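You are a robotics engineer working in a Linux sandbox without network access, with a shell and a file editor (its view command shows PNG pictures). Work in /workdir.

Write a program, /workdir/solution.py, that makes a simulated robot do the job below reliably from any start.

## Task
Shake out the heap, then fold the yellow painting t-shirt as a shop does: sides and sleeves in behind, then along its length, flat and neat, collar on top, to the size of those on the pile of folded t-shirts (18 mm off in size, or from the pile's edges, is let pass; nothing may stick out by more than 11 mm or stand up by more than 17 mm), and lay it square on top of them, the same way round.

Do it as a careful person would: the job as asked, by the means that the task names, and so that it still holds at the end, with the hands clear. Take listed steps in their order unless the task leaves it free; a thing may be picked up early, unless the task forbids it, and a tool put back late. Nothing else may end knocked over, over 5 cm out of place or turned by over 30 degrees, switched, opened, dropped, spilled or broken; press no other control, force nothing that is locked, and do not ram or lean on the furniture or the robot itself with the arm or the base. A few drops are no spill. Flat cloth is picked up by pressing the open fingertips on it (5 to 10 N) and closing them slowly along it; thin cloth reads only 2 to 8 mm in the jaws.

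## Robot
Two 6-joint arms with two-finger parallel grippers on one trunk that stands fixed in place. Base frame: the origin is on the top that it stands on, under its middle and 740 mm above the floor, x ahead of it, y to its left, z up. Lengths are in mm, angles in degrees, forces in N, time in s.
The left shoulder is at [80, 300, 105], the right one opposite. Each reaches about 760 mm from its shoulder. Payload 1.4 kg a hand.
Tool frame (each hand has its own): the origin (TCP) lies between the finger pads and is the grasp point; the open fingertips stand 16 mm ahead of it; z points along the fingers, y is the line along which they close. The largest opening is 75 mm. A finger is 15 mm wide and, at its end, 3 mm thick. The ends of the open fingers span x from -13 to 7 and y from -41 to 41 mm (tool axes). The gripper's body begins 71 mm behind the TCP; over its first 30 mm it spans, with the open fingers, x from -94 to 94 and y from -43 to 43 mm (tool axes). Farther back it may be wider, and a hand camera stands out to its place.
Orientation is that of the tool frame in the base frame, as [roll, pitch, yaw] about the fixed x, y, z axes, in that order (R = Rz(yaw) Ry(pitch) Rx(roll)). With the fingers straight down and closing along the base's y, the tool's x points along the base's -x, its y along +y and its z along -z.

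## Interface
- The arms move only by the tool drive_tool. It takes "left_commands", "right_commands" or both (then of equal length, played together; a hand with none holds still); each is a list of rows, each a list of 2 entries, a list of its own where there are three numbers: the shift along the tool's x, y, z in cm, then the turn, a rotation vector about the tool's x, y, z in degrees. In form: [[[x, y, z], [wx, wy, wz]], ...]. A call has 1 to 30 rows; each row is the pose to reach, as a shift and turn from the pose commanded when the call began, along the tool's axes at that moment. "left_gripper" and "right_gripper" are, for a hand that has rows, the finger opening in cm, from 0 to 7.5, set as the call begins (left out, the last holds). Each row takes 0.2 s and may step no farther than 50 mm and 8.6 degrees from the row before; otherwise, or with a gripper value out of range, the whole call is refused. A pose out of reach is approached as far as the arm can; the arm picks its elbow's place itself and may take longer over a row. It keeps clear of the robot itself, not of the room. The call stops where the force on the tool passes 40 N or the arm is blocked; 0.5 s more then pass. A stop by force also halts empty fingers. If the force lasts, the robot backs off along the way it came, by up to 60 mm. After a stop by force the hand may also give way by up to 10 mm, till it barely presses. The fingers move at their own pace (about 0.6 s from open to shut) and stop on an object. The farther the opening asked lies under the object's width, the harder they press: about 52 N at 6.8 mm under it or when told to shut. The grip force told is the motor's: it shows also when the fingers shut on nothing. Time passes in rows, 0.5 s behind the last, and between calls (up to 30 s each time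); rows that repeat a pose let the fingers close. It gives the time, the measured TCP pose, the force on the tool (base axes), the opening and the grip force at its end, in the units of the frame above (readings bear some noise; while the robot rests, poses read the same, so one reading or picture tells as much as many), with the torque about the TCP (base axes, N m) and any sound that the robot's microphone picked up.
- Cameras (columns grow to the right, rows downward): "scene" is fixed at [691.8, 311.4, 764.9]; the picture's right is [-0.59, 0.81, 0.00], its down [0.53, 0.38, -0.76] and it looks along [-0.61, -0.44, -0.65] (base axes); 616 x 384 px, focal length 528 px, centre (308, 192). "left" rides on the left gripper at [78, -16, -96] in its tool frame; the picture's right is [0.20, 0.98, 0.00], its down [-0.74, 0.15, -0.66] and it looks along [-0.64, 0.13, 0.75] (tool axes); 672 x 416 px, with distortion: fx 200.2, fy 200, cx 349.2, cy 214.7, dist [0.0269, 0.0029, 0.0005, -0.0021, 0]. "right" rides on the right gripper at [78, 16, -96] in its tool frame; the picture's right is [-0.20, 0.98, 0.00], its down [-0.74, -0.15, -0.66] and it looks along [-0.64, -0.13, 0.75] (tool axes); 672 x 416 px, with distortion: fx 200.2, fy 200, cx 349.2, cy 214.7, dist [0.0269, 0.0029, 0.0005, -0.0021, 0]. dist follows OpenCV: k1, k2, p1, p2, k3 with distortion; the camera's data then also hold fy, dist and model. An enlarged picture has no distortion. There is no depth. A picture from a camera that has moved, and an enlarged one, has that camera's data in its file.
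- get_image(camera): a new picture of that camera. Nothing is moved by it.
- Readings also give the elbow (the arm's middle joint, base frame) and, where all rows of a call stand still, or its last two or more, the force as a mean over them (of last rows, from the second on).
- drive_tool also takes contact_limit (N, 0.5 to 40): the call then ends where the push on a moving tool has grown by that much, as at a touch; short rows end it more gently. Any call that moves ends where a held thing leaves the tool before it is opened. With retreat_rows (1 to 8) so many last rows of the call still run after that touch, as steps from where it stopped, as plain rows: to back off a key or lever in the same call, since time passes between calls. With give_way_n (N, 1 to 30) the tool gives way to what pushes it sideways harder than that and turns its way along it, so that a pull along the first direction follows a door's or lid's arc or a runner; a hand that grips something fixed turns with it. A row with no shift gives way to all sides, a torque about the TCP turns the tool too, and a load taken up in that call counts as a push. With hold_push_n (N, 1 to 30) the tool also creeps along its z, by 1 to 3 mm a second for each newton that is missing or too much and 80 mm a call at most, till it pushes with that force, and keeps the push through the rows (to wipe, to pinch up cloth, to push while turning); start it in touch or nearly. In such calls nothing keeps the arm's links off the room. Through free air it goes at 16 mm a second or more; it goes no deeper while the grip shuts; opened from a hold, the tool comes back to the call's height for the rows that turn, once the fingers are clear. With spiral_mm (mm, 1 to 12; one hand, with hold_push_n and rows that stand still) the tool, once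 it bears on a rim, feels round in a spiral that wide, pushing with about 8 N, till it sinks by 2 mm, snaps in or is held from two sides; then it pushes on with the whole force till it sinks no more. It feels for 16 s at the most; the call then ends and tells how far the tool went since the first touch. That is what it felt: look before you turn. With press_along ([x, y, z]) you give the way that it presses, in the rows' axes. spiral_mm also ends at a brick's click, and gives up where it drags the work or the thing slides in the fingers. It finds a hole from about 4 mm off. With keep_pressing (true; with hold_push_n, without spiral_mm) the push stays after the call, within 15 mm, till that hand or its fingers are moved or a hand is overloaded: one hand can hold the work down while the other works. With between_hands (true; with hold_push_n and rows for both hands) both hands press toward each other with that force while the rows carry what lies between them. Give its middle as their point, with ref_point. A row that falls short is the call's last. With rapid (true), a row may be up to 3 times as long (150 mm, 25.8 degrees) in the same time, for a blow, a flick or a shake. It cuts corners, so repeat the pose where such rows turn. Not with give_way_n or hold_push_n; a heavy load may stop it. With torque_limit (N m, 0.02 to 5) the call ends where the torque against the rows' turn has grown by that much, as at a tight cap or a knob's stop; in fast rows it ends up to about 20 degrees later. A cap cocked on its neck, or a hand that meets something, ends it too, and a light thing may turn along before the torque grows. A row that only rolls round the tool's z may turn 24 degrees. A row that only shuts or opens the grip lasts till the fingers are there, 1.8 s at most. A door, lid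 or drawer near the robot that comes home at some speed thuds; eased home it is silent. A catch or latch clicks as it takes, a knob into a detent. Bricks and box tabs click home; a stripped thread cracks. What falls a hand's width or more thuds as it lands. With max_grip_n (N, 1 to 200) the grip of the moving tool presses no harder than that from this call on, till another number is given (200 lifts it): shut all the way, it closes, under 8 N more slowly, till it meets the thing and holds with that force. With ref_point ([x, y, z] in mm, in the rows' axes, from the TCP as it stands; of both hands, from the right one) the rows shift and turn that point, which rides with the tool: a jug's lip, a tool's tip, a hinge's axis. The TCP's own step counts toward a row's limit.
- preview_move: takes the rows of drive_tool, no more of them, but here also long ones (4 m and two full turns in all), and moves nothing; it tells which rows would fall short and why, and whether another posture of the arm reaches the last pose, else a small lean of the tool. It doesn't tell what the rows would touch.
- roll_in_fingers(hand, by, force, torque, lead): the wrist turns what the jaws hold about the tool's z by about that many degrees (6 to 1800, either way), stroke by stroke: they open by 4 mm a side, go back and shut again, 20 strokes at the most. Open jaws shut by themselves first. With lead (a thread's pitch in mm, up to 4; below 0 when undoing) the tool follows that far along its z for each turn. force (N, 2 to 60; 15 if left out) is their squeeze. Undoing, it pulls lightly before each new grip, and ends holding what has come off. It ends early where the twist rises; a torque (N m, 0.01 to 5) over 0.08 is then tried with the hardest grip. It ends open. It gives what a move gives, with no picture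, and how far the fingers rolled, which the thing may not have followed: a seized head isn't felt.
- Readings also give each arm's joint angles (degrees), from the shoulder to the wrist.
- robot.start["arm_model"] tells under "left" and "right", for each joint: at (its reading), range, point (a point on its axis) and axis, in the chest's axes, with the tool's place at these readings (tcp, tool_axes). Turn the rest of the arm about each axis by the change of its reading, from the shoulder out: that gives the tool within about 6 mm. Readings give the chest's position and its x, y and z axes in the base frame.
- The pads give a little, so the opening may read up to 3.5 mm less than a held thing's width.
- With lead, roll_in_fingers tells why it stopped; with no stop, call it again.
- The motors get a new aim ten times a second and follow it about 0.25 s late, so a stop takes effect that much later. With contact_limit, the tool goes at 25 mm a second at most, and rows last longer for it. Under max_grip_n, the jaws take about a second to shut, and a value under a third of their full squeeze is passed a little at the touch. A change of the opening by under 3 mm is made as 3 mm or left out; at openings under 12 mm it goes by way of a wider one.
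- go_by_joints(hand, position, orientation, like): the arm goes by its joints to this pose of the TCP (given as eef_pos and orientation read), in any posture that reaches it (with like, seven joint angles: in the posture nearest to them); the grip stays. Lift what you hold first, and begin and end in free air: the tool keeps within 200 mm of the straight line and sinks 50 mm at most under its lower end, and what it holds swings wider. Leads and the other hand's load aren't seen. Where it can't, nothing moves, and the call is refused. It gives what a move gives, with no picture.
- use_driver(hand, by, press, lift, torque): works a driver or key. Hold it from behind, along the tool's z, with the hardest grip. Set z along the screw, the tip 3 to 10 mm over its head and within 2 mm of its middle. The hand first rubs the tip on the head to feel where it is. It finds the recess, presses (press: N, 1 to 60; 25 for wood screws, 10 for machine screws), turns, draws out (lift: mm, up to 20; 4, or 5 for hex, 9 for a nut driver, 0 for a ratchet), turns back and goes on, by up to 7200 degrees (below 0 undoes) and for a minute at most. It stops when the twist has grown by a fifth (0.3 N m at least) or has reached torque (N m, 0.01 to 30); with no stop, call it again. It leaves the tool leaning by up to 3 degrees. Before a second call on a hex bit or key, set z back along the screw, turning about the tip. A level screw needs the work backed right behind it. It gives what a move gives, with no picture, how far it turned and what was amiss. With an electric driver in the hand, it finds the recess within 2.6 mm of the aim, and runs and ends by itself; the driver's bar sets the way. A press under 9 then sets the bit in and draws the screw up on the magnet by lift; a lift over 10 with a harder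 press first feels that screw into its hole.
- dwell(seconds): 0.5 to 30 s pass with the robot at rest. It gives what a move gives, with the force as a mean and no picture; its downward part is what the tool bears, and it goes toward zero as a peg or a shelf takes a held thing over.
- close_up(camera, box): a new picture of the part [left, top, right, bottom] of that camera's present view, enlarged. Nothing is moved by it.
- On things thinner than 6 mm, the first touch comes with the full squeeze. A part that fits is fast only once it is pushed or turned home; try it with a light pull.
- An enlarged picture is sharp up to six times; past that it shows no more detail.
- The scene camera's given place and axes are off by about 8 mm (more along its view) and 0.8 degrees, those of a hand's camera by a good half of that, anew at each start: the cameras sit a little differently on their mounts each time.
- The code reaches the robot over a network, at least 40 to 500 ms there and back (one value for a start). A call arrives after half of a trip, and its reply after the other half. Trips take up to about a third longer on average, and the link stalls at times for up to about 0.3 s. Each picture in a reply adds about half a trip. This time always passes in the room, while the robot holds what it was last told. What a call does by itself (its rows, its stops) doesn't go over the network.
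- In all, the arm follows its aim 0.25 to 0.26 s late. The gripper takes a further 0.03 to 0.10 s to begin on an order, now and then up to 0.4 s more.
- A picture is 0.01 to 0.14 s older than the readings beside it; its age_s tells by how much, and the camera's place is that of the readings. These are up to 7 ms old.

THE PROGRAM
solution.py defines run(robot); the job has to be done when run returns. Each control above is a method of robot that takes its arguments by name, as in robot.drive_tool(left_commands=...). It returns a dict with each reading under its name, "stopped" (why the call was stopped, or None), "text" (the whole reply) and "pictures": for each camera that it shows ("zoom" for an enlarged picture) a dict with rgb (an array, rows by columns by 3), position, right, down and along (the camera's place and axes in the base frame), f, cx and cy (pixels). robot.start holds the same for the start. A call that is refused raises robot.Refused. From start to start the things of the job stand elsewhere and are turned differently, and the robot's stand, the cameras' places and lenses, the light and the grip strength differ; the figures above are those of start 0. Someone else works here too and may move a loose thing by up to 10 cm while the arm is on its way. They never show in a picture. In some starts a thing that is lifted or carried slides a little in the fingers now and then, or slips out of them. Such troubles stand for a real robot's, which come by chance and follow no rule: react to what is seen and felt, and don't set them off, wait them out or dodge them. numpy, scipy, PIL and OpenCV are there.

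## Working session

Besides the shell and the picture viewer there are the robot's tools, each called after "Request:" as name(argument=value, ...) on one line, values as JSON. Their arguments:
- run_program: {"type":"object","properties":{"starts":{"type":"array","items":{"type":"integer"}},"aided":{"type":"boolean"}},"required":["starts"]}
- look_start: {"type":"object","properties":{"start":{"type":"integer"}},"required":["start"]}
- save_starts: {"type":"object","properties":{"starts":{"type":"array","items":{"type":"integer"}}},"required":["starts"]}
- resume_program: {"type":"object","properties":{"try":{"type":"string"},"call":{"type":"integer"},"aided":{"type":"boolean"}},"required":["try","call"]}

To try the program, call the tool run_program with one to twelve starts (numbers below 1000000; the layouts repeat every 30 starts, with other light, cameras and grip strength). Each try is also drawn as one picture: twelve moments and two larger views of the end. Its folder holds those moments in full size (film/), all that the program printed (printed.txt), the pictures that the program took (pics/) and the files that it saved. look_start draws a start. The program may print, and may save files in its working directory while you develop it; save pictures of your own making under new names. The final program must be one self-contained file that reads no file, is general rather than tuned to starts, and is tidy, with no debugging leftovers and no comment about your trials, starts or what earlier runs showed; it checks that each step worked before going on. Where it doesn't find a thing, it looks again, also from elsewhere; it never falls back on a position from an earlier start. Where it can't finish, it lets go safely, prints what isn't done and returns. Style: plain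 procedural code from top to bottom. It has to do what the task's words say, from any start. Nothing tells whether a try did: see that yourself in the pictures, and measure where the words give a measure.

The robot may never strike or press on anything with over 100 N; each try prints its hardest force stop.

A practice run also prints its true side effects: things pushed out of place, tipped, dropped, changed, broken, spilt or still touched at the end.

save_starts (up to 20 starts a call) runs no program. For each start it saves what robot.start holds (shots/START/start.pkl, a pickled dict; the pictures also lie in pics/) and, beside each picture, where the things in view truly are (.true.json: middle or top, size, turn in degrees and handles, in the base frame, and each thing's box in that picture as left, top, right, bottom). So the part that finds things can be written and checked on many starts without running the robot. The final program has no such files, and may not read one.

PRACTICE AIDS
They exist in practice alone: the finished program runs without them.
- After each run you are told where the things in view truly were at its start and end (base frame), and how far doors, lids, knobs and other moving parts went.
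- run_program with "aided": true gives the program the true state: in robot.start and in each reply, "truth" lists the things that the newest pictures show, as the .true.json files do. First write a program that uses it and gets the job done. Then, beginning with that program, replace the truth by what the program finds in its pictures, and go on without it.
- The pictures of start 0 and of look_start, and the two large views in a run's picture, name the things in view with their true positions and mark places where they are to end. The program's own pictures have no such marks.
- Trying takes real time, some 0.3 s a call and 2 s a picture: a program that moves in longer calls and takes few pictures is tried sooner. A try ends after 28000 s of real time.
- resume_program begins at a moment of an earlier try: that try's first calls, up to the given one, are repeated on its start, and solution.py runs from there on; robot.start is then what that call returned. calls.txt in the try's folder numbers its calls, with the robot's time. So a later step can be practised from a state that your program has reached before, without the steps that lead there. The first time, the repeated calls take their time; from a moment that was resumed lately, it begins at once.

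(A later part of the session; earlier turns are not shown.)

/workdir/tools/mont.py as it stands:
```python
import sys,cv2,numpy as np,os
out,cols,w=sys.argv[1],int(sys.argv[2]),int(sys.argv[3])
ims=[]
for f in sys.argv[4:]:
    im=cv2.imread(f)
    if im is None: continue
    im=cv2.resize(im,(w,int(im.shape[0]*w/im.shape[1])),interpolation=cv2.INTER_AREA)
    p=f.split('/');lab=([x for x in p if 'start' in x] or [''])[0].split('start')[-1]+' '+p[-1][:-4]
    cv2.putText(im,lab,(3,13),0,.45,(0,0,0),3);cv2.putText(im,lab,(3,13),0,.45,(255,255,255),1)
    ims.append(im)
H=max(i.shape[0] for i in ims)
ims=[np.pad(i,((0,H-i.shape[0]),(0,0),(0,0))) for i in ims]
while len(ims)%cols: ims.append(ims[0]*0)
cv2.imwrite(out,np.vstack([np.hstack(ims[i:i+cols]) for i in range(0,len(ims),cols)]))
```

Request:
run_program(starts=[17,11,20,18,13,10], aided=true)

```text
start 17: the program ran to its end; ended at 67 s after 46 calls; force stops 0; side effects: none; picture: runs/008_start17/film.png
truly, at the start (base frame, mm): yellow painting t-shirt middle [225.0, 79.0, 35.0], its own corners (two of the hem, then the upper outer ends) [[220.0, -2.0, 2.0], [202.0, 74.0, 1.0], [323.0, 96.0, 1.0], [152.0, 18.0, 3.0]], the middle of its top edge [278.0, 170.0, 2.0], 17% lying open; folded red t-shirt middle [357.0, 429.0, 31.0], turned 94.0 degrees; folded blue t-shirt middle [345.0, 421.0, 10.0], turned 92.0 degrees
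truly, at the end (base frame, mm): yellow painting t-shirt middle [407.0, -151.0, 14.0], its own corners (two of the hem, then the upper outer ends) [[117.0, -183.0, 2.0], [322.0, -200.0, 2.0], [571.0, -91.0, -45.0], [454.0, -251.0, 1.0]], the middle of its top edge [577.0, -157.0, -2.0], 35% lying open

start 11: the program ran to its end; ended at 68 s after 46 calls; force stops 0; side effects: none; picture: runs/008_start11/film.png
truly, at the start (base frame, mm): yellow painting t-shirt middle [225.0, 79.0, 35.0], its own corners (two of the hem, then the upper outer ends) [[220.0, -2.0, 2.0], [202.0, 74.0, 1.0], [323.0, 96.0, 1.0], [152.0, 18.0, 3.0]], the middle of its top edge [278.0, 170.0, 2.0], 17% lying open; folded red t-shirt middle [336.0, 338.0, 31.0], turned 88.0 degrees; folded blue t-shirt middle [327.0, 337.0, 10.0], turned 86.0 degrees
truly, at the end (base frame, mm): yellow painting t-shirt middle [327.0, 160.0, 24.0], its own corners (two of the hem, then the upper outer ends) [[318.0, 110.0, 12.0], [349.0, 139.0, 1.0], [476.0, 161.0, 3.0], [299.0, 105.0, 5.0]], the middle of its top edge [294.0, 99.0, 19.0], 20% lying open; folded red t-shirt middle [336.0, 338.0, 31.0], turned 88.0 degrees; folded blue t-shirt middle [327.0, 337.0, 10.0], turned 86.0 degrees

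start 20: the program ran to its end; ended at 59 s after 46 calls; force stops 1, the hardest at 40 N; side effects: none; picture: runs/008_start20/film.png
truly, at the start (base frame, mm): yellow painting t-shirt middle [245.0, 61.0, 35.0], its own corners (two of the hem, then the upper outer ends) [[250.0, 142.0, 2.0], [268.0, 66.0, 1.0], [147.0, 44.0, 1.0], [318.0, 122.0, 3.0]], the middle of its top edge [192.0, -30.0, 2.0], 17% lying open; folded red t-shirt middle [378.0, 331.0, 31.0], turned 86.0 degrees; folded blue t-shirt middle [368.0, 331.0, 10.0], turned 84.0 degrees
truly, at the end (base frame, mm): yellow painting t-shirt middle [466.0, -35.0, 17.0], its own corners (two of the hem, then the upper outer ends) [[337.0, -74.0, 2.0], [403.0, -103.0, 7.0], [463.0, -214.0, 13.0], [467.0, 133.0, 5.0]], the middle of its top edge [364.0, 23.0, 6.0], 27% lying open; folded red t-shirt middle [378.0, 331.0, 31.0], turned 86.0 degrees; folded blue t-shirt middle [368.0, 331.0, 10.0], turned 84.0 degrees

start 18: the program ran to its end; ended at 77 s after 46 calls; force stops 0; side effects: none; picture: runs/008_start18/film.png
truly, at the start (base frame, mm): yellow painting t-shirt middle [245.0, 61.0, 35.0], its own corners (two of the hem, then the upper outer ends) [[250.0, 142.0, 2.0], [268.0, 66.0, 1.0], [147.0, 44.0, 1.0], [318.0, 122.0, 3.0]], the middle of its top edge [192.0, -30.0, 2.0], 17% lying open; folded red t-shirt middle [343.0, 411.0, 31.0], turned 83.0 degrees; folded blue t-shirt middle [334.0, 415.0, 10.0], turned 80.0 degrees
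truly, at the end (base frame, mm): yellow painting t-shirt middle [356.0, -18.0, 8.0], its own corners (two of the hem, then the upper outer ends) [[514.0, 148.0, 19.0], [503.0, -176.0, 17.0], [260.0, -205.0, 13.0], [242.0, 178.0, 2.0]], the middle of its top edge [146.0, -22.0, 3.0], 71% lying open

start 13: the program ran to its end; ended at 60 s after 46 calls; force stops 0; side effects: none; picture: runs/008_start13/film.png
truly, at the start (base frame, mm): yellow painting t-shirt middle [225.0, 79.0, 35.0], its own corners (two of the hem, then the upper outer ends) [[220.0, -2.0, 2.0], [202.0, 74.0, 1.0], [323.0, 96.0, 1.0], [152.0, 18.0, 3.0]], the middle of its top edge [278.0, 170.0, 2.0], 17% lying open; folded red t-shirt middle [368.0, 339.0, 31.0], turned 77.0 degrees; folded blue t-shirt middle [358.0, 341.0, 10.0], turned 75.0 degrees
truly, at the end (base frame, mm): yellow painting t-shirt middle [337.0, 164.0, 23.0], its own corners (two of the hem, then the upper outer ends) [[346.0, 135.0, 10.0], [354.0, 139.0, 11.0], [479.0, 168.0, 7.0], [308.0, 102.0, 3.0]], the middle of its top edge [271.0, 113.0, 18.0], 21% lying open; folded red t-shirt middle [368.0, 339.0, 31.0], turned 77.0 degrees; folded blue t-shirt middle [358.0, 341.0, 10.0], turned 75.0 degrees

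start 10: the program ran to its end; ended at 68 s after 46 calls; force stops 0; side effects: none; picture: runs/008_start10/film.png
truly, at the start (base frame, mm): yellow painting t-shirt middle [245.0, 61.0, 35.0], its own corners (two of the hem, then the upper outer ends) [[250.0, 142.0, 2.0], [268.0, 66.0, 1.0], [147.0, 44.0, 1.0], [318.0, 122.0, 3.0]], the middle of its top edge [192.0, -30.0, 2.0], 17% lying open; folded red t-shirt middle [310.0, 400.0, 31.0], turned 100.0 degrees; folded blue t-shirt middle [298.0, 388.0, 10.0], turned 97.0 degrees
truly, at the end (base frame, mm): yellow painting t-shirt middle [296.0, -28.0, 8.0], its own corners (two of the hem, then the upper outer ends) [[514.0, 126.0, 18.0], [536.0, -181.0, 16.0], [155.0, -210.0, 1.0], [211.0, 157.0, 6.0]], the middle of its top edge [93.0, -42.0, 2.0], 80% lying open
```

```bash
cd /workdir; cat runs/008_start17/log.txt | cut -c1-200; python3 tools/mont.py view/a.png 2 840 runs/008_start17/0*.png runs/008_start{11,20,18,13,10}/03*.png
```

```text
calib t=2.1/1 | l [441 343 353] e[ 0  1 -1]/0 tilt45 F[-2  0 -2] o75.0 g0 | r [ 443 -342  351] e[-2 -2  1]/0 tilt45 F[-1  0 -2] o75.0 g0 
calib t=4.5/4 | l [415 300 325] e[1 0 1]/0 tilt45 F[ 2 -1  4] o75.0 g0 | r [ 416 -300  326] e[-1  0  0]/0 tilt45 F[-1  1  0] o75.0 g0 
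calib t=7.5/7 | l [337 160 426] e[-1  0  0]/0 tilt56 F[1 2 1] o75.0 g0 | r [ 349 -161  394] e[0 0 1]/0 tilt50 F[ 1 -1  3] o75.0 g0 
offsets left [ 0.9  1.9  2.4  0.6 -0.  -0.2]
offsets right [-0.6  2.2 -3.3 -3.1  0.1  0. ]
overview t=9.1/10 
   T [[220, -2, 2], [202, 74, 1], [323, 96, 1], [152, 18, 3]] [278, 170, 2] 0.17 127.0
 t=11.8/13 | r [ 301 -303  200] e[-1  3  0]/0 tilt12 F[-3  2 -2] o75.0 g0 
over t=13.6/14 | l [317  94 112] e[-4  0 -2]/0 tilt3 F[0 0 2] o40.0 g0 
down t=14.7/17 | l [315  92  30] e[-1  3 -3]/0 tilt3 F[-3  1  1] o40.0 g0 
press t=15.9/23 | l [313  92  22] e[0 2 5]/0 tilt3 F[0 1 2] o40.0 g0 
shut t=18.1/34 | l [313  93  22] e[0 0 0]/0 tilt3 F[2 0 3] o4.9 g52 
 t=19.5/44 | l [331 188  99] e[-1  2  1]/1 tilt3 F[ 0  1 -3] o4.9 g52 
over t=21.4/54 | r [161  21 104] e[-2  3  6]/0 tilt4 F[0 2 2] o40.0 g0 
down t=22.4/60 | r [160  24  26] e[0 1 1]/0 tilt4 F[0 2 6] o40.0 g0 
press t=23.7/68 | r [159  23  25] e[0 1 2]/0 tilt4 F[1 2 8] o40.0 g0 
shut t=24.7/79 | r [158  24  25] e[ 1 -1  0]/0 tilt4 F[0 1 8] o6.1 g52 
up t=27.9/112 | l [300 155 421] e[ 0  5 -1]/2 tilt58 F[ 1 -3  3] o4.9 g52 | r [ 296 -212  415] e[ 4 -8  5]/2 tilt56 F[0 4 1] o5.9 g52 
shake t=30.2/130 | l [302 153 423] e[-2  7 -3]/2 tilt58 F[ 0 -1 -2] o4.9 g52 | r [ 299 -214  417] e[ 1 -6  3]/2 tilt56 F[-1  0 -5] o5.9 g52 
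lay t=33.9/166 | l [471 161  31] e[-1  9 -1]/3 tilt5 F[ 7 -4  2] o4.9 g52 | r [ 473 -222   31] e[-3 -8 -1]/2 tilt3 F[-8  1  0] o5.9 g52 
   T [[244, -212, 2], [214, 89, 7], [480, 157, 21], [477, -230, 7]] [340, -44, 6] 0.54 37.0
open t=35.9/181 | l [473 153  32] e[-3 17 -2]/5 tilt7 F[-3  0 -2] o34.8 g0 | r [ 475 -228   30] e[-5 -2  0]/1 tilt4 F[-4 -1  0] o34.9 g0 
      left hand out of reach, approached as far as the arm can: row 1 (row 1: the arm can't take that pose from this posture; short by 0.0 mm and 4.0 degrees)
off t=37.1/187 | l [471 175  99] e[-1 -5  1]/4 tilt11 F[-4  0 -2] o34.8 g0 | r [ 470 -229   97] e[ 0 -1  3]/0 tilt8 F[-4 -1 -3] o34.9 g0 
overview t=39.5/191 | l [336 184 427] e[  0 -24   0]/4 tilt60 F[1 2 2] o74.8 g0 | r [ 351 -158  388] e[-2 -3  6]/0 tilt50 F[2 0 3] o74.9 g0 
   T [[245, -217, 2], [219, 85, 4], [466, 172, 8], [486, -235, 5]] [341, -51, 6] 0.57 40.0
over t=42.7/195 | l [232  75 118] e[-2  1 -8]/5 tilt7 F[0 0 1] o39.8 g0 | r [ 255 -206  107] e[-1  0  3]/0 tilt4 F[3 1 1] o39.8 g0 
down t=43.8/198 | l [230  70  33] e[-1  6 -6]/5 tilt7 F[0 0 0] o39.8 g0 | r [ 254 -207   24] e[0 1 3]/0 tilt4 F[0 1 1] o39.8 g0 
press t=45.0/204 | l [230  69  25] e[0 7 2]/5 tilt7 F[0 0 0] o39.8 g0 | r [ 254 -208   20] e[0 1 7]/0 tilt4 F[-1  0  7] o39.8 g0 
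shut t=50.7/233 | l [231  69  25] e[-1  0  1]/0 tilt7 F[-2  1  1] o0.0 g0 | r [ 255 -209   20] e[-1  1  0]/1 tilt4 F[1 1 8] o4.1 g18 
   T [[243, -226, 1], [217, 83, 1], [466, 172, 8], [480, -240, 4]] [341, -52, 8] 0.55 41.0
half 139.4964963717727 {'left': np.float64(-45.0), 'right': np.float64(44.999999999999986)}
up t=54.2/251 | l [380 116 519] e[0 3 1]/1 tilt80 F[-1  1 -4] o0.0 g0 | r [ 380 -156  516] e[ 0 -3  4]/1 tilt79 F[ 0  1 -5] o4.0 g17 
   T [[396, -151, 485], [365, -177, 242], [457, -58, 31], [434, -240, 178]] [479, -170, 74] 0.12 521.0
shake t=56.6/262 | l [380 118 518] e[0 1 2]/1 tilt81 F[ 0  1 -5] o0.0 g0 | r [ 381 -158  518] e[-1 -2  2]/1 tilt79 F[-2 -1 -6] o4.0 g17 
   T [[398, -153, 487], [377, -180, 241], [562, -91, 51], [474, -220, 178]] [538, -138, 88] 0.13 524.0
lay t=61.4/285 | l [131 116  30] e[-1  3 -2]/0 tilt2 F[ 1 -1 -1] o0.0 g0 | r [ 131 -161   24] e[-1  1  4]/1 tilt4 F[1 2 2] o4.0 g17 
   T [[120, -182, 2], [321, -200, 2], [570, -91, -45], [454, -251, 1]] [577, -157, 0] 0.35 49.0
open t=62.6/292 | l [131 117  30] e[-1  3 -2]/1 tilt3 F[0 0 0] o35.0 g0 | r [ 130 -161   24] e[0 1 4]/1 tilt4 F[0 0 0] o35.0 g0 
off t=63.6/295 | l [133 118  97] e[-3  2  1]/1 tilt5 F[ 0  1 -2] o35.0 g0 | r [ 128 -160   93] e[2 0 5]/0 tilt7 F[ 1 -2 -2] o35.0 g0 
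overview t=66.3/297 | l [335 162 424] e[ 0 -3  2]/1 tilt56 F[ 0 -1 -1] o75.0 g0 | r [ 343 -160  390] e[ 6 -1  5]/1 tilt50 F[-2  0 -2] o75.0 g0 
   T [[117, -183, 2], [322, -200, 2], [571, -91, -45], [454, -251, 1]] [577, -157, -2] 0.35 49.0
```

View /workdir/view/a.png

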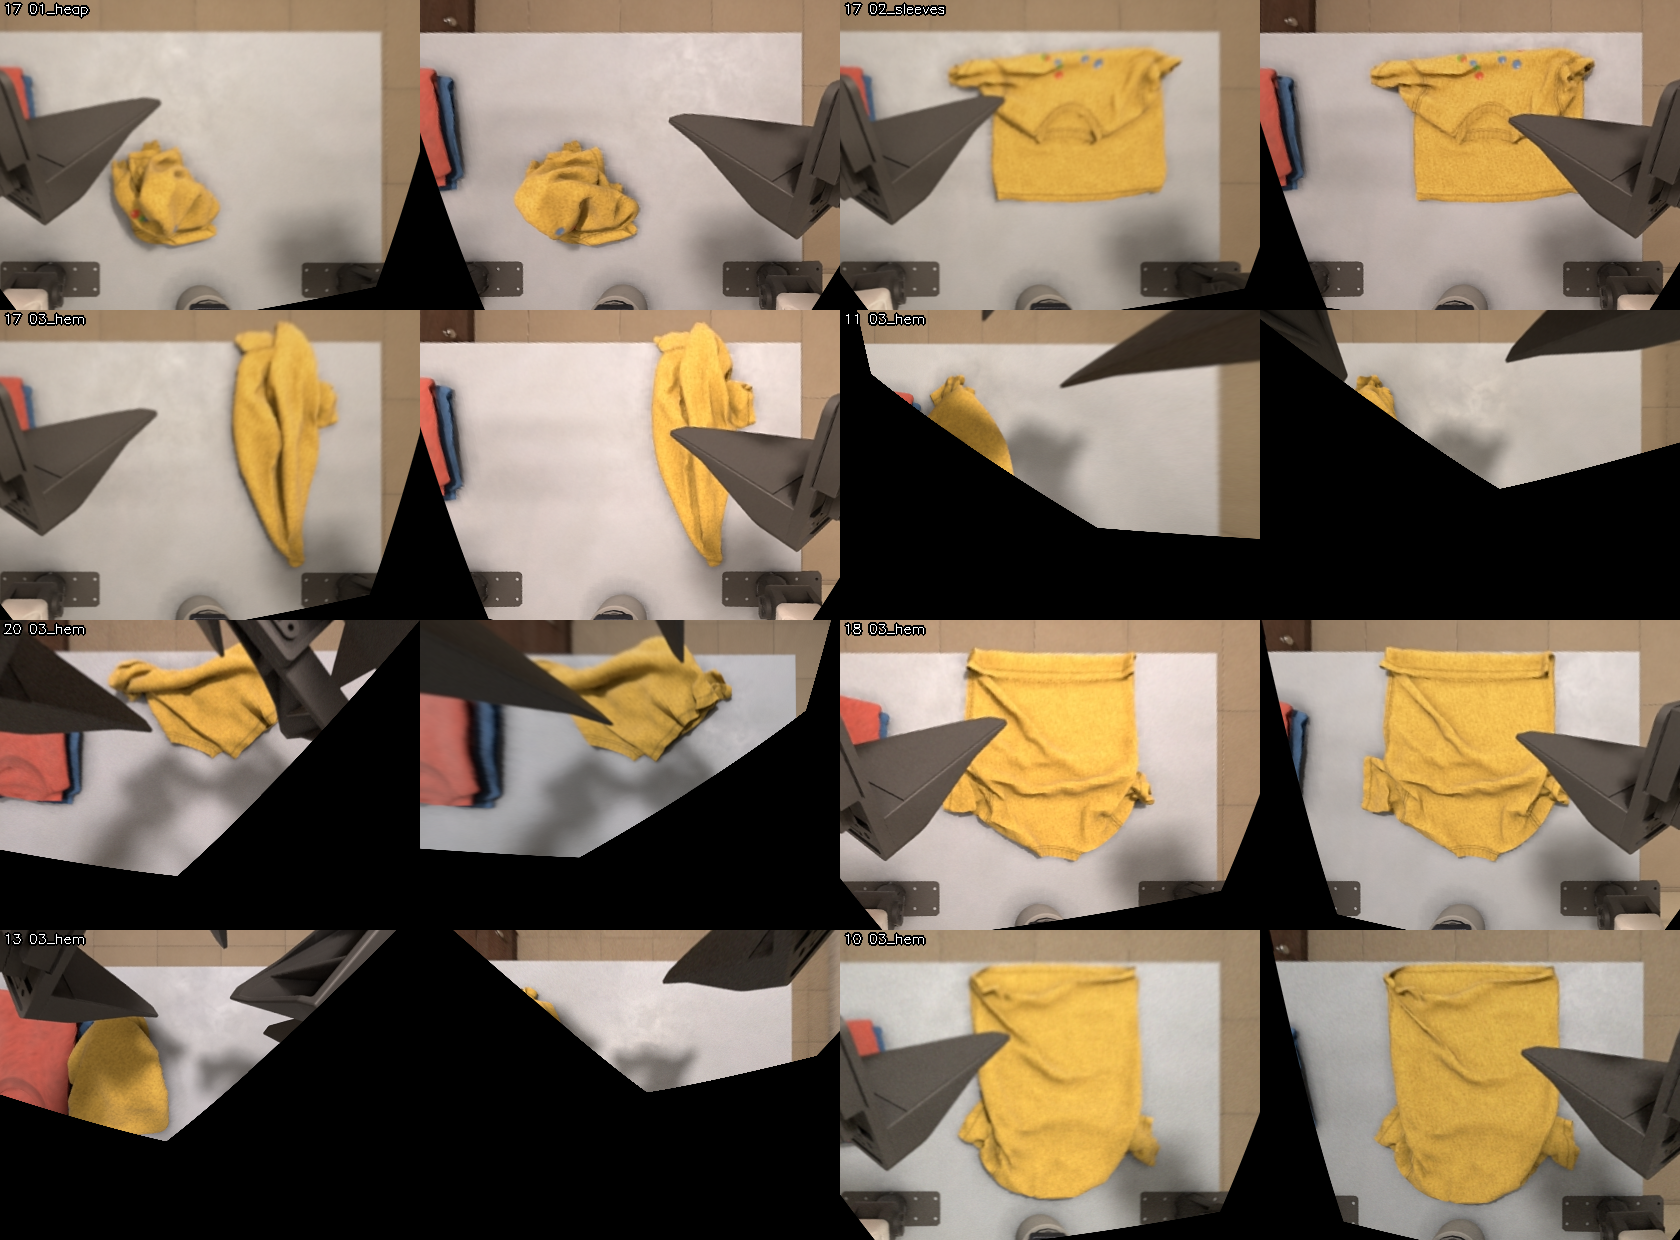

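```bash
cd /workdir; ls; ls tools runs; cat tools/lib1.py
```

```text
pics
runs
shots
solution.py
start0
tools
view
runs:
002_start1
004_start20
005_start17
005_start20
006_start11
006_start17
006_start18
006_start20
007_start0
007_start1
007_start11
007_start17
007_start2
007_start20
007_start3
007_start5
008_start10
008_start11
008_start13
008_start17
008_start18
008_start20

tools:
exp.py
fake.py
kin.py
lib0.py
lib1.py
lib2.py
manh.py
mont.py
transl.py
views.py
views2.py
import time
import numpy as np
import cv2
from scipy.spatial.transform import Rotation as Rot

HANDS = ("left", "right")
JOINTS = [0, 1, 3, 4, 5, 6]
S = {}


def log(*a):
    with open("log.txt", "a") as f:
        print(*a, file=f)


def turn(axis, angle):
    k = np.array([[0, -axis[2], axis[1]], [axis[2], 0, -axis[0]], [-axis[1], axis[0], 0]])
    return np.eye(3) + np.sin(angle) * k + (1 - np.cos(angle)) * k @ k


def rotvec(R):
    return Rot.from_matrix(R).as_rotvec()


def fk(h, q):
    m = S["arm"][h]
    R, t, axes, points = np.eye(3), np.zeros(3), [], []
    for k in range(6):
        axes.append(R @ m["axis"][k])
        points.append(R @ m["point"][k] + t)
        Q = turn(m["axis"][k], np.radians(q[k] - m["at"][k]))
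        t = t + R @ (m["point"][k] - Q @ m["point"][k])
        R = R @ Q
    return R @ m["tcp"] + t, R @ m["tool"], np.array(axes), np.array(points)


def link_angles(m, p, R):
    """Closed-form angles of the six links for tool poses (any leading shape), and how far the arm is stretched."""
    wrist = p + R @ m["wrist"] - m["point"][0] * [1, 1, 0]
    az = np.arctan2(wrist[..., 1], wrist[..., 0])
    out = np.stack([np.cos(az), np.sin(az), 0 * az], -1)
    side = np.cross([0, 0, 1], out)
    hinge = np.cross(R[..., 2], side)
    hinge = hinge / np.maximum(np.linalg.norm(hinge, axis=-1, keepdims=True), 1e-9)
    link = np.cross(side, hinge)
    fore, upper, short = m["lengths"]
    r = np.sum((wrist - short * link) * out, -1) - m["shoulder"]
    z = (wrist - short * link)[..., 2] - m["point"][1][2]
    d = np.hypot(r, z)
    a2 = np.arctan2(r, z) - np.arccos(np.clip((upper ** 2 + d * d - fore ** 2) / (2 * upper * d), -1, 1))
    a3 = np.arccos(np.clip((d * d - upper ** 2 - fore ** 2) / (2 * upper * fore), -1, 1))
    a4 = np.pi / 2 - np.arctan2(link[..., 2], np.sum(link * out, -1)) - a2 - a3
    a5 = np.arcsin(np.sum(R[..., 2] * side, -1))
    a6 = np.arctan2(np.sum(hinge * R[..., 1], -1), -np.sum(hinge * R[..., 0], -1))
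    return np.degrees(np.stack([az, a2, a3, a4, a5, a6], -1)), d / (upper + fore)


def ik(h, p, R):
    """Joint angles for tool poses, and their least margin to the joints' limits in degrees."""
    m = S["arm"][h]
    angles, stretch = link_angles(m, p, R)
    q = m["at"] + m["sign"] * ((angles - m["angles"] + 180) % 360 - 180)
    margin = np.minimum(q - m["range"][:, 0], m["range"][:, 1] - q).min(-1)
    return q, np.minimum(margin, (0.999 - stretch) * 400)


def base_az(h, p):
    b = S["arm"][h]["point"][0]
    return np.degrees(np.arctan2(p[1] - b[1], p[0] - b[0]))


def ori(yaw, tilt=0, roll=0):
    """Fingers down, leaning by tilt toward yaw; with no roll the jaws close across that direction."""
    return Rot.from_euler("ZYZ", [yaw, 180 - tilt, roll], degrees=True).as_matrix()


def within_reach(h, p, R, margin=5):
    """The orientation nearest to R, leaned outward from the shoulder, that the arm can take at p."""
    az = np.radians(base_az(h, p))
    leans = Rot.from_rotvec(np.radians(np.arange(0, 131))[:, None] * [np.sin(az), -np.cos(az), 0]).as_matrix() @ R
    margins = ik(h, p, leans)[1]
    return leans[np.argmax(margins >= min(margin, margins.max()))]


def pose(h):
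    r = S["last"]
    return np.array(r[h + "_eef_pos"], float), Rot.from_euler("xyz", r[h + "_orientation"], degrees=True).as_matrix()


def joints(h):
    return np.array(S["last"][h + "_joint angles"], float)[JOINTS]


def show(tag=""):
    r = S["last"]
    s = "%s t=%.1f/%.0f" % (tag, r["clock"], time.time() - S["t0"])
    for h in HANDS:
        p, R = pose(h)
        if np.abs(p - S.get("p" + h, 0)).max() > .8 or abs(r[h + "_opening"] - S.get("o" + h, 0)) > .8:
            s += " | %s %s e%s/%.0f tilt%.0f F%s o%.1f g%.0f" % (h[0], p.round().astype(int), (S["cmd"][h][0] - p).round().astype(int), np.degrees(np.linalg.norm(rotvec(S["cmd"][h][1].T @ R))), np.degrees(np.arccos(-R[2, 2])), np.round(r[h + "_ft_force"]).astype(int), r[h + "_opening"], r[h + "_finger_force"])
        S["p" + h], S["o" + h] = p, r[h + "_opening"]
    log(s, "STOP " + str(r["stopped"]) if r["stopped"] else "")
    extra = [l for l in r["text"].splitlines() if not l.startswith(("left_", "right_", "left joints", "right joints", "clock", "chest", "truth"))]
    if extra:
        log("     ", " ".join(extra)[:300])


def drive(paths, grip=None, tag="", **options):
    n = max(len(v) for v in paths.values())
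    paths = {h: list(v) + [v[-1]] * (n - len(v)) for h, v in paths.items()}
    for first in range(0, n, 30):
        args = {}
        for h, poses in paths.items():
            p0, R0 = S["cmd"][h]
            args[h + "_commands"] = [[(R0.T @ (p - p0) / 10).tolist(), np.degrees(rotvec(R0.T @ R)).tolist()] for p, R in poses[first:first + 30]]
            g = grip.get(h) if isinstance(grip, dict) else grip
            if g is not None:
                args[h + "_gripper"] = g / 10
        S["last"] = S["robot"].drive_tool(**args, **options)
        for h, poses in paths.items():
            S["cmd"][h] = poses[first:first + 30][-1]
        show(tag)
        if S["last"]["stopped"] or "hold_push_n" in options:
            for h in paths:
                S["cmd"][h] = pose(h)
        if S["last"]["stopped"]:
            break
    return S["last"]


def follow(curves, step=40, swing=7.5, hold=0, samples=40, **options):
    """Moves the hands together along curves s -> pose, in the fewest rows that keep to step and swing."""
    grid = np.linspace(0, 1, samples + 1)
    dense = {h: [c(s) for s in grid] for h, c in curves.items()}
    cost = np.full(samples, 1e-6)
    for poses in dense.values():
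        p, R = np.array([a[0] for a in poses]), Rot.from_matrix([a[1] for a in poses])
        cost = np.maximum.reduce([cost, np.linalg.norm(np.diff(p, axis=0), axis=1) / step, np.degrees((R[:-1].inv() * R[1:]).magnitude()) / swing])
    total = np.r_[0, np.cumsum(cost)]
    n = int(np.ceil(total[-1]))
    at = np.interp(np.minimum(np.arange(1, n + 1 + hold), n) * total[-1] / n, total, np.arange(samples + 1))
    first = np.minimum(at.astype(int), samples - 1)
    return drive({h: [between(d[i], d[i + 1], a - i) for i, a in zip(first, at)] for h, d in dense.items()}, **options)


def between(a, b, s):
    return a[0] + s * (b[0] - a[0]), a[1] @ Rot.from_rotvec(s * rotvec(a[1].T @ b[1])).as_matrix()


def aim(h, p, R):
    """The pose to command so that the fingers are truly at p, turned as near to R as the arm allows."""
    p = np.asarray(p, float)
    q = ik(h, p, within_reach(h, p, R))[0]
    return p, within_reach(h, p, tool_error(h, q).T @ R)


def move(*stations, **options):
    """Straight pieces through stations, each a dict hand -> (place, orientation)."""
    def curve(h):
        way = [S["cmd"][h]] + [aim(h, *st[h]) for st in stations]

        def at(s):
            i = min(int(s * len(stations)), len(stations) - 1)
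            p, R = between(way[i], way[i + 1], s * len(stations) - i)
            return p, within_reach(h, p, R, 3) if s > 0 else R
        return at
    return follow({h: curve(h) for h in stations[0]}, samples=8 * len(stations), **options)


def joint_line(h, q1):
    start, q0 = S["cmd"][h], joints(h)
    p0, R0 = fk(h, q0)[:2]
    dp, w = start[0] - p0, rotvec(R0.T @ start[1])

    def curve(s):
        p, R = fk(h, q0 + s * (np.asarray(q1) - q0))[:2]
        return p + (1 - s) * dp, R @ Rot.from_rotvec((1 - s) * w).as_matrix()
    return curve


def swing_to(goals, step=70, swing=16, **options):
    curves = {h: joint_line(h, ik(h, *aim(h, *g))[0] if len(g) == 2 else g) for h, g in goals.items()}
    return follow(curves, step=step, swing=swing, rapid=True, **options)


def still(hands, n=1, **options):
    return drive({h: [S["cmd"][h]] * n for h in hands}, **options)


def truth(r=None, name="yellow"):
    t = (r or S["last"]).get("truth")
    t = [x for x in t or [] if name in x["name"]]
    return t[0] if t else None


def tr():
    t = truth()
    if t is None:
        return None
    log("   T", np.int32(t["own_corners"]).tolist(), np.int32(t["neck"]).tolist(), t["lies_open"], t["top_z"])
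    return np.array(t["own_corners"])


def begin(robot):
    S.update(robot=robot, last=robot.start, t0=time.time(), arm={})
    chest = np.array([0, 0, round(robot.start["chest position"][2])])
    for h in HANDS:
        m = robot.start["arm_model"][h]
        axis = np.array(m["axis"], float)[JOINTS]
        S["arm"][h] = dict(at=np.array(m["at"], float)[JOINTS], range=np.array(m["range"], float)[JOINTS],
                           axis=axis / np.linalg.norm(axis, axis=1)[:, None], point=np.array(m["point"], float)[JOINTS] + chest,
                           tcp=np.array(m["tcp"], float) + chest, tool=Rot.from_matrix(np.array(m["tool_axes"]).T).as_matrix())
        m = S["arm"][h]
        point, axis = m["point"], m["axis"]
        wrist = point[5] + axis[5] * ((point[4] - point[5]) @ axis[5])
        m["wrist"] = m["tool"].T @ (wrist - m["tcp"])
        m["shoulder"] = np.linalg.norm((point[1] - point[0])[:2])
        m["lengths"] = np.linalg.norm([point[3] - point[2], point[2] - point[1], wrist - point[3]], axis=1)
        m["angles"] = link_angles(m, m["tcp"], m["tool"])[0]
        m["sign"] = np.sign([axis[0][2], 1, 1, 1, axis[4] @ np.cross(m["tool"][:, 2], axis[1]), axis[5] @ m["tool"][:, 2]])
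    S["cmd"] = {h: pose(h) for h in HANDS}
    S["offsets"] = {h: np.zeros(6) for h in HANDS}


def start_no():
    import os
    return int(os.getcwd().split("start")[-1].split("_")[0])
```

```bash
cd /workdir; cat tools/lib2.py; cat tools/exp.py; cat tools/fake.py
```

```text
# ---------------------------------------------------------------- cameras

FINGERS = {"left": [(283, 172), (295, 172), (298, 300), (300, 325), (385, 325), (394, 190), (414, 190), (520, 340), (520, 416), (135, 416), (135, 300)],
           "right": [(280, 196), (298, 196), (312, 315), (395, 315), (392, 176), (408, 176), (528, 290), (528, 416), (174, 416), (174, 345)]}
OVERVIEW = {"left": np.array([-1., -8, 66, 81, 47, 99]), "right": np.array([0., -5, 67, 83, 51, 95])}
SPREAD = np.radians([1.0, 3, 3, 3.5, 0.4, 0.4])
X0, Y0, CELL, SHAPE = 680, 660, 2.0, (370, 570)


def pixel_rays(pic, uv):
    K = np.array([[pic["f"], 0, pic["cx"]], [0, pic.get("fy", pic["f"]), pic["cy"]], [0, 0, 1]])
    xy = cv2.undistortPoints(np.asarray(uv, float).reshape(-1, 1, 2) + 0.5, K, np.asarray(pic.get("dist", np.zeros(5)), float)).reshape(-1, 2)
    d = np.c_[xy, np.ones(len(xy))] @ pic["axes"].T
    return d / np.linalg.norm(d, axis=1)[:, None]


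def project(pic, points):
    d = (points - pic["position"]) @ pic["axes"]
    z = np.maximum(d[..., 2], 1e-3)
    x, y = np.clip(d[..., 0] / z, -9, 9), np.clip(d[..., 1] / z, -9, 9)
    k = pic.get("dist", np.zeros(5))
    r2 = x * x + y * y
    g = 1 + k[0] * r2 + k[1] * r2 * r2
    u = pic["cx"] - 0.5 + pic["f"] * (x * g + 2 * k[2] * x * y + k[3] * (r2 + 2 * x * x))
    v = pic["cy"] - 0.5 + pic.get("fy", pic["f"]) * (y * g + k[2] * (r2 + 2 * y * y) + 2 * k[3] * x * y)
    return u.astype(np.float32), v.astype(np.float32)


def finger_mask(h):
    return cv2.fillPoly(np.zeros((416, 672), np.uint8), [np.array(FINGERS[h])], 1) > 0


def edge_planes(pic):
    grey = cv2.cvtColor(pic["rgb"], cv2.COLOR_RGB2GRAY)
    found = cv2.createLineSegmentDetector(cv2.LSD_REFINE_STD, 0.8, 0.8, 1.2).detect((255 * (grey / 255) ** 0.6).astype(np.uint8))[0]
    ends = np.zeros((0, 4)) if found is None else found.reshape(-1, 4)
    rgb = pic["rgb"].astype(float)
    skip = cv2.dilate((pic["blocked"] | is_yellow(rgb) | is_red(rgb)).astype(np.uint8), np.ones((9, 9), np.uint8))
    u, v = np.clip((ends[:, :2] + ends[:, 2:]) / 2, 0, [grey.shape[1] - 1, grey.shape[0] - 1]).astype(int).T
    ends = ends[(np.linalg.norm(ends[:, :2] - ends[:, 2:], axis=1) > 18) & (skip[v, u] == 0)]
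    if not len(ends):
        return np.zeros((0, 3)), np.zeros(0)
    normals = np.cross(pixel_rays(pic, ends[:, :2]), pixel_rays(pic, ends[:, 2:]))
    size = np.linalg.norm(normals, axis=1)
    return normals / size[:, None], size


def error_axes(h, q):
    p, R, axes, points = fk(h, q)
    sag = axes[1] * np.radians(0.003) * (np.linalg.norm((p - points[0])[:2]) - 400)
    return np.c_[axes[0], axes[1], axes[4], R[:, 2], R[:, 0], R[:, 1]], sag


def square_up(views, x, spread, rounds=12):
    for k in range(rounds):
        H, g, score = np.diag(spread ** -2.0), -x / spread ** 2, 0
        for normals, size, basis, fixed in views:
            m = normals @ Rot.from_rotvec(basis @ x + fixed).as_matrix().T
            nearest = np.abs(m).argmin(1)
            r = m[np.arange(len(m)), nearest]
            sigma = (0.002 + 0.0012 / size) * (1 + 3 * 0.6 ** k)
            w = 1 / sigma ** 2 / (1 + (r / sigma / 2) ** 2) ** 2
            J = np.cross(m, np.eye(3)[nearest]) @ basis
            H, g = H + J.T @ (J * w[:, None]), g - J.T @ (w * r)
            score += np.sum(np.minimum(size, 0.5) * np.exp(-(r / 0.012) ** 2))
        x = x + np.linalg.solve(H, g)
    return x, score - 0.03 * np.sum((x / spread) ** 2)


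def calibrate(h):
    views = S["edges"][h]
    grid = np.radians(np.arange(-9, 9.1, 1.0))
    tries = np.zeros((len(grid) ** 3, 6))
    tries[:, 1:4] = np.stack(np.meshgrid(grid, grid, grid), -1).reshape(-1, 3)
    score = 0
    for normals, size, basis, fixed in views:
        R = Rot.from_rotvec(tries @ basis.T + fixed).as_matrix()
        r = np.abs(R @ normals.T).min(1)
        score = score + np.exp(-(r / 0.018) ** 2) @ np.minimum(size, 0.5)
    S["offsets"][h] = max((square_up(views, tries[i], SPREAD) for i in np.argsort(-score)[:8]), key=lambda t: t[1])[0]


def tool_error(h, q):
    basis, sag = error_axes(h, q)
    return Rot.from_rotvec(basis[:, :4] @ S["offsets"][h][:4] + sag).as_matrix()


def prepare(cam, pic):
    pic = dict(pic, cam=cam, position=np.array(pic["position"], float))
    pic["axes"] = Rot.from_matrix(np.array([pic["right"], pic["down"], pic["along"]]).T).as_matrix()
    pic["blocked"] = finger_mask(cam) if cam in HANDS and "dist" in pic else np.zeros(pic["rgb"].shape[:2], bool)
    return pic


def note_edges(h, pic=None):
    pic = prepare(h, pic or S["robot"].get_image(camera=h)["pictures"][h])
    S["edges"][h].append(edge_planes(pic) + error_axes(h, joints(h)))
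    return pic


def correct(h, pic, refine=True):
    basis, sag = error_axes(h, joints(h))
    w = basis @ S["offsets"][h] + sag
    if refine:
        w = w + square_up([edge_planes(pic) + (np.eye(3), w)], np.zeros(3), np.radians([0.3] * 3), 6)[0]
    R, tcp = Rot.from_rotvec(w).as_matrix(), pose(h)[0]
    return dict(pic, axes=R @ pic["axes"], position=tcp + R @ (pic["position"] - tcp))


def photo(h):
    r = S["robot"].get_image(camera=h)
    if r.get("truth"): S["last"]["truth"] = r["truth"]
    return correct(h, prepare(h, r["pictures"][h]))


def is_yellow(rgb):
    r, g, b = np.moveaxis(rgb + 3.0, -1, 0)
    return (b < 0.52 * g) & (g > 0.6 * r) & (g < 0.98 * r) & (g > 25)


def is_red(rgb):
    r, g, b = np.moveaxis(rgb + 3.0, -1, 0)
    return (g < 0.58 * r) & (b < 0.58 * r) & (b > 0.55 * g) & (r > 60)


def cells(z=0):
    x, y = np.meshgrid(X0 - CELL * np.arange(SHAPE[0]), Y0 - CELL * np.arange(SHAPE[1]), indexing="ij")
    return np.stack([x, y, np.full(SHAPE, float(z))], -1)


def to_cell(p):
    p = np.asarray(p, float)
    return np.stack([(Y0 - p[..., 1]) / CELL, (X0 - p[..., 0]) / CELL], -1)


def from_cell(c):
    c = np.asarray(c, float)
    return np.stack([X0 - CELL * c[..., 1], Y0 - CELL * c[..., 0]], -1)


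def plan_view(pic, z=3):
    u, v = project(pic, cells(z))
    free = (~pic["blocked"]).astype(np.uint8)
    free[:4], free[-2:], free[:, :2], free[:, -2:] = 0, 0, 0, 0
    return cv2.remap(pic["rgb"], u, v, cv2.INTER_LINEAR), cv2.remap(free, u, v, cv2.INTER_NEAREST) > 0


def keep(name, thing):
    import pickle
    S["n"] = S.get("n", 0) + 1
    pickle.dump(thing, open("%02d_%s.pkl" % (S["n"], name), "wb"))


def overview(name="view"):
    swing_to(OVERVIEW, grip=75, hold=1, tag="overview")
    pics = [photo(h) for h in HANDS]
    keep(name, (pics, S["last"].get("truth")))
    cv2.imwrite("%02d_%s.png" % (S["n"], name), np.hstack([plan_view(p)[0][30:340, 130:550] for p in pics])[:, :, ::-1])
    return pics


def set_up_cameras():
    S["edges"] = {h: [] for h in HANDS}
    for h in HANDS:
        note_edges(h, S["robot"].start["pictures"][h])
    for q in ({h: np.array([0., 0, 65, 70, 90, s * -80]) for h, s in zip(HANDS, (1, 1))}, {h: np.array([0., 0, 65, 70, 90, 0]) for h in HANDS}, OVERVIEW):
        swing_to(q, hold=1, tag="calib")
        for h in HANDS:
            note_edges(h)
    for h in HANDS:
        calibrate(h)
        log("offsets", h, np.degrees(S["offsets"][h]).round(1))



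def hand_yaw(h, p, jaw):
    az = base_az(h, p)
    return az + (jaw - 90 - az + 90) % 180 - 90

def pinch(targets, opening=40):
    """targets: hand -> (xy, jaw direction)"""
    yaws = {h: hand_yaw(h, *t) for h, t in targets.items()}
    def at(z):
        return {h: ([*xy, z], ori(yaws[h])) for h, (xy, jaw) in targets.items()}
    swing_to(at(110), grip=opening, tag="over")
    move(at(27), step=45, tag="down")
    still(targets, 3, hold_push_n=7, tag="press")
    still(targets, 1, grip=0, tag="shut")
    return yaws

def pair(x, y, half, z, yaws):
    return {"left": ([x, y + half, z], ori(yaws["left"])), "right": ([x, y - half, z], ori(yaws["right"]))}

def shake(d, n=2):
    follow({h: lambda s, h=h, a=S["cmd"][h]: (a[0] + np.array(d) * np.sin(s * n * np.pi) ** 2, a[1]) for h in HANDS}, step=np.linalg.norm(d) / 1.95, rapid=True, tag="shake")

def let_go(hands):
    still(hands, 1, grip=35, tag="open")
    move({h: (S["cmd"][h][0] + [0, 0, 70], S["cmd"][h][1]) for h in hands}, tag="off")

def run(robot):
    begin(robot)
    v = start_no()
    set_up_cameras()
    overview("heap")
    C = tr()
    c = np.array(truth()["centre"])
    a, b = sorted([C[2], C[3]], key=lambda p: p[1])
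    yaws = {}
    for h, p in (("left", b), ("right", a)):
        d = (c - p)[:2]; d /= np.linalg.norm(d)
        if h == "left": swing_to({"right": ([300, -300, 200], ori(0))})
        yaws.update(pinch({h: (p[:2] + 10 * d, np.degrees(np.arctan2(d[1], d[0])) + 90)}))
        if h == "left": move({h: ([*(p[:2] + [0, 20]), 50], ori(yaws[h]))}, {h: ([330, 190, 100], ori(0))})
    yaws = {"left": -20, "right": 20}
    move(pair(300, -30, 150, 250, yaws), pair(300, -30, 190, 420, yaws), step=48, tag="up")
    shake([80, 0, -30])
    move(*[pair(x, -30, 200, z, yaws) for x, z in [(200, 340), (230, 240), (340, 100), (470, 30)]], tag="lay")
    tr()
    let_go(HANDS)
    overview("sleeves")
    C = tr()
    a, b = sorted([C[0], C[1]], key=lambda p: p[1])
    u = (b - a)[:2]; u /= np.linalg.norm(u); w = np.array([u[1], -u[0]]); ang = np.degrees(np.arctan2(u[1], u[0]))
    kind = v % 3
    inw, up = [(14, 14), (22, 3), (10, 10)][kind]
    yaws = pinch({"left": (b[:2] - inw * u + up * w, ang + [0, 90, -45][kind]), "right": (a[:2] + inw * u + up * w, ang + [0, 90, 45][kind])})
    tr()
    half = np.linalg.norm(pose("left")[0] - pose("right")[0]) / 2
    yaws = {h: yaws[h] - (ang - 90) for h in HANDS}
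    log("half", half, yaws)
    def jaws(*xz):
        return [pair(x, -20, half, z, yaws) for x, z in xz]
    move(*jaws((260, 200), (350, 400), (380, 520)), step=48, tag="up")
    tr(); robot.get_image(camera="scene")
    shake([80, 0, -30])
    tr()
    if v % 2:
        move(*jaws((500, 480), (500, 420), (400, 270), (260, 110), (130, 28)), tag="lay")
    else:
        move(*jaws((170, 490), (170, 420), (260, 270), (390, 110), (520, 28)), tag="lay")
    tr(); robot.get_image(camera="scene")
    let_go(HANDS)
    overview("hem")
    tr()
    for h in HANDS:
        keep("zoom", correct(h, prepare(h, robot.close_up(camera=h, box=[170, 0, 570, 230])["pictures"]["zoom"]), False))
"""Kinematic stand-in for the robot, only to catch slips in the code before a real try."""
import pickle,numpy as np,sys,importlib.util,os
from scipy.spatial.transform import Rotation as Rot
class Refused(Exception):pass
class Fake:
    Refused=Refused
    def __init__(s,M,n):
        s.M=M;s.start=pickle.load(open(f'/workdir/shots/{n}/start.pkl','rb'));s.r=dict(s.start)
        import json;s.start['truth']=s.r['truth']=json.load(open(f'/workdir/shots/{n}/pics/000_scene.true.json'))['things']
        s.c={h:(np.array(s.r[h+'_eef_pos']),Rot.from_euler('xyz',s.r[h+'_orientation'],degrees=True).as_matrix()) for h in('left','right')}
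    def drive_tool(s,**k):
        s.r=dict(s.r);lim=3 if k.get('rapid') else 1;n=0
        for h in('left','right'):
            rows=k.get(h+'_commands')
            if rows is None: continue
            assert 1<=len(rows)<=30;n=len(rows)
            p0,R0=s.c[h];pp,RR=p0,R0
            for d,w in rows:
                p=p0+R0@np.array(d)*10;R=R0@Rot.from_rotvec(w,degrees=True).as_matrix()
                if np.linalg.norm(p-pp)>50*lim or np.degrees(Rot.from_matrix(RR.T@R).magnitude())>8.6*lim: raise Refused('step %s %.1f %.1f'%(h,np.linalg.norm(p-pp),np.degrees(Rot.from_matrix(RR.T@R).magnitude())))
                pp,RR=p,R;q,miss=s.M.ik(h,p,R);miss=3-miss
                if miss>3: print('   reach',h,p.round(),round(miss),q.round())
            s.c[h]=(pp,RR);s.r[h+'_eef_pos']=pp.tolist();s.r[h+'_orientation']=Rot.from_matrix(RR).as_euler('xyz',degrees=True).tolist();s.r[h+'_joint angles']=np.insert(q,2,0).tolist()
            if h+'_gripper' in k: s.r[h+'_opening']=max(4,k[h+'_gripper']*10)
        s.r['clock']+=n*.2+.8
        return s.r
    def get_image(s,camera): return dict(s.r,pictures={camera:s.start['pictures'][camera]})
    def close_up(s,camera,box): return dict(s.r,pictures={'zoom':s.start['pictures'][camera]})
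    def dwell(s,seconds): return s.r
def load(f='/workdir/solution.py'):
    sp=importlib.util.spec_from_file_location('sol',f);M=importlib.util.module_from_spec(sp);sp.loader.exec_module(M);return M
if __name__=='__main__':
    for n in sys.argv[1:]:
        os.makedirs(f'/tmp/f_start{n}',exist_ok=True);os.chdir(f'/tmp/f_start{n}');os.system('rm -f *')
        M=load();F=Fake(M,int(n)%30);M.run(F);print(n,'clock',F.r['clock'])
```

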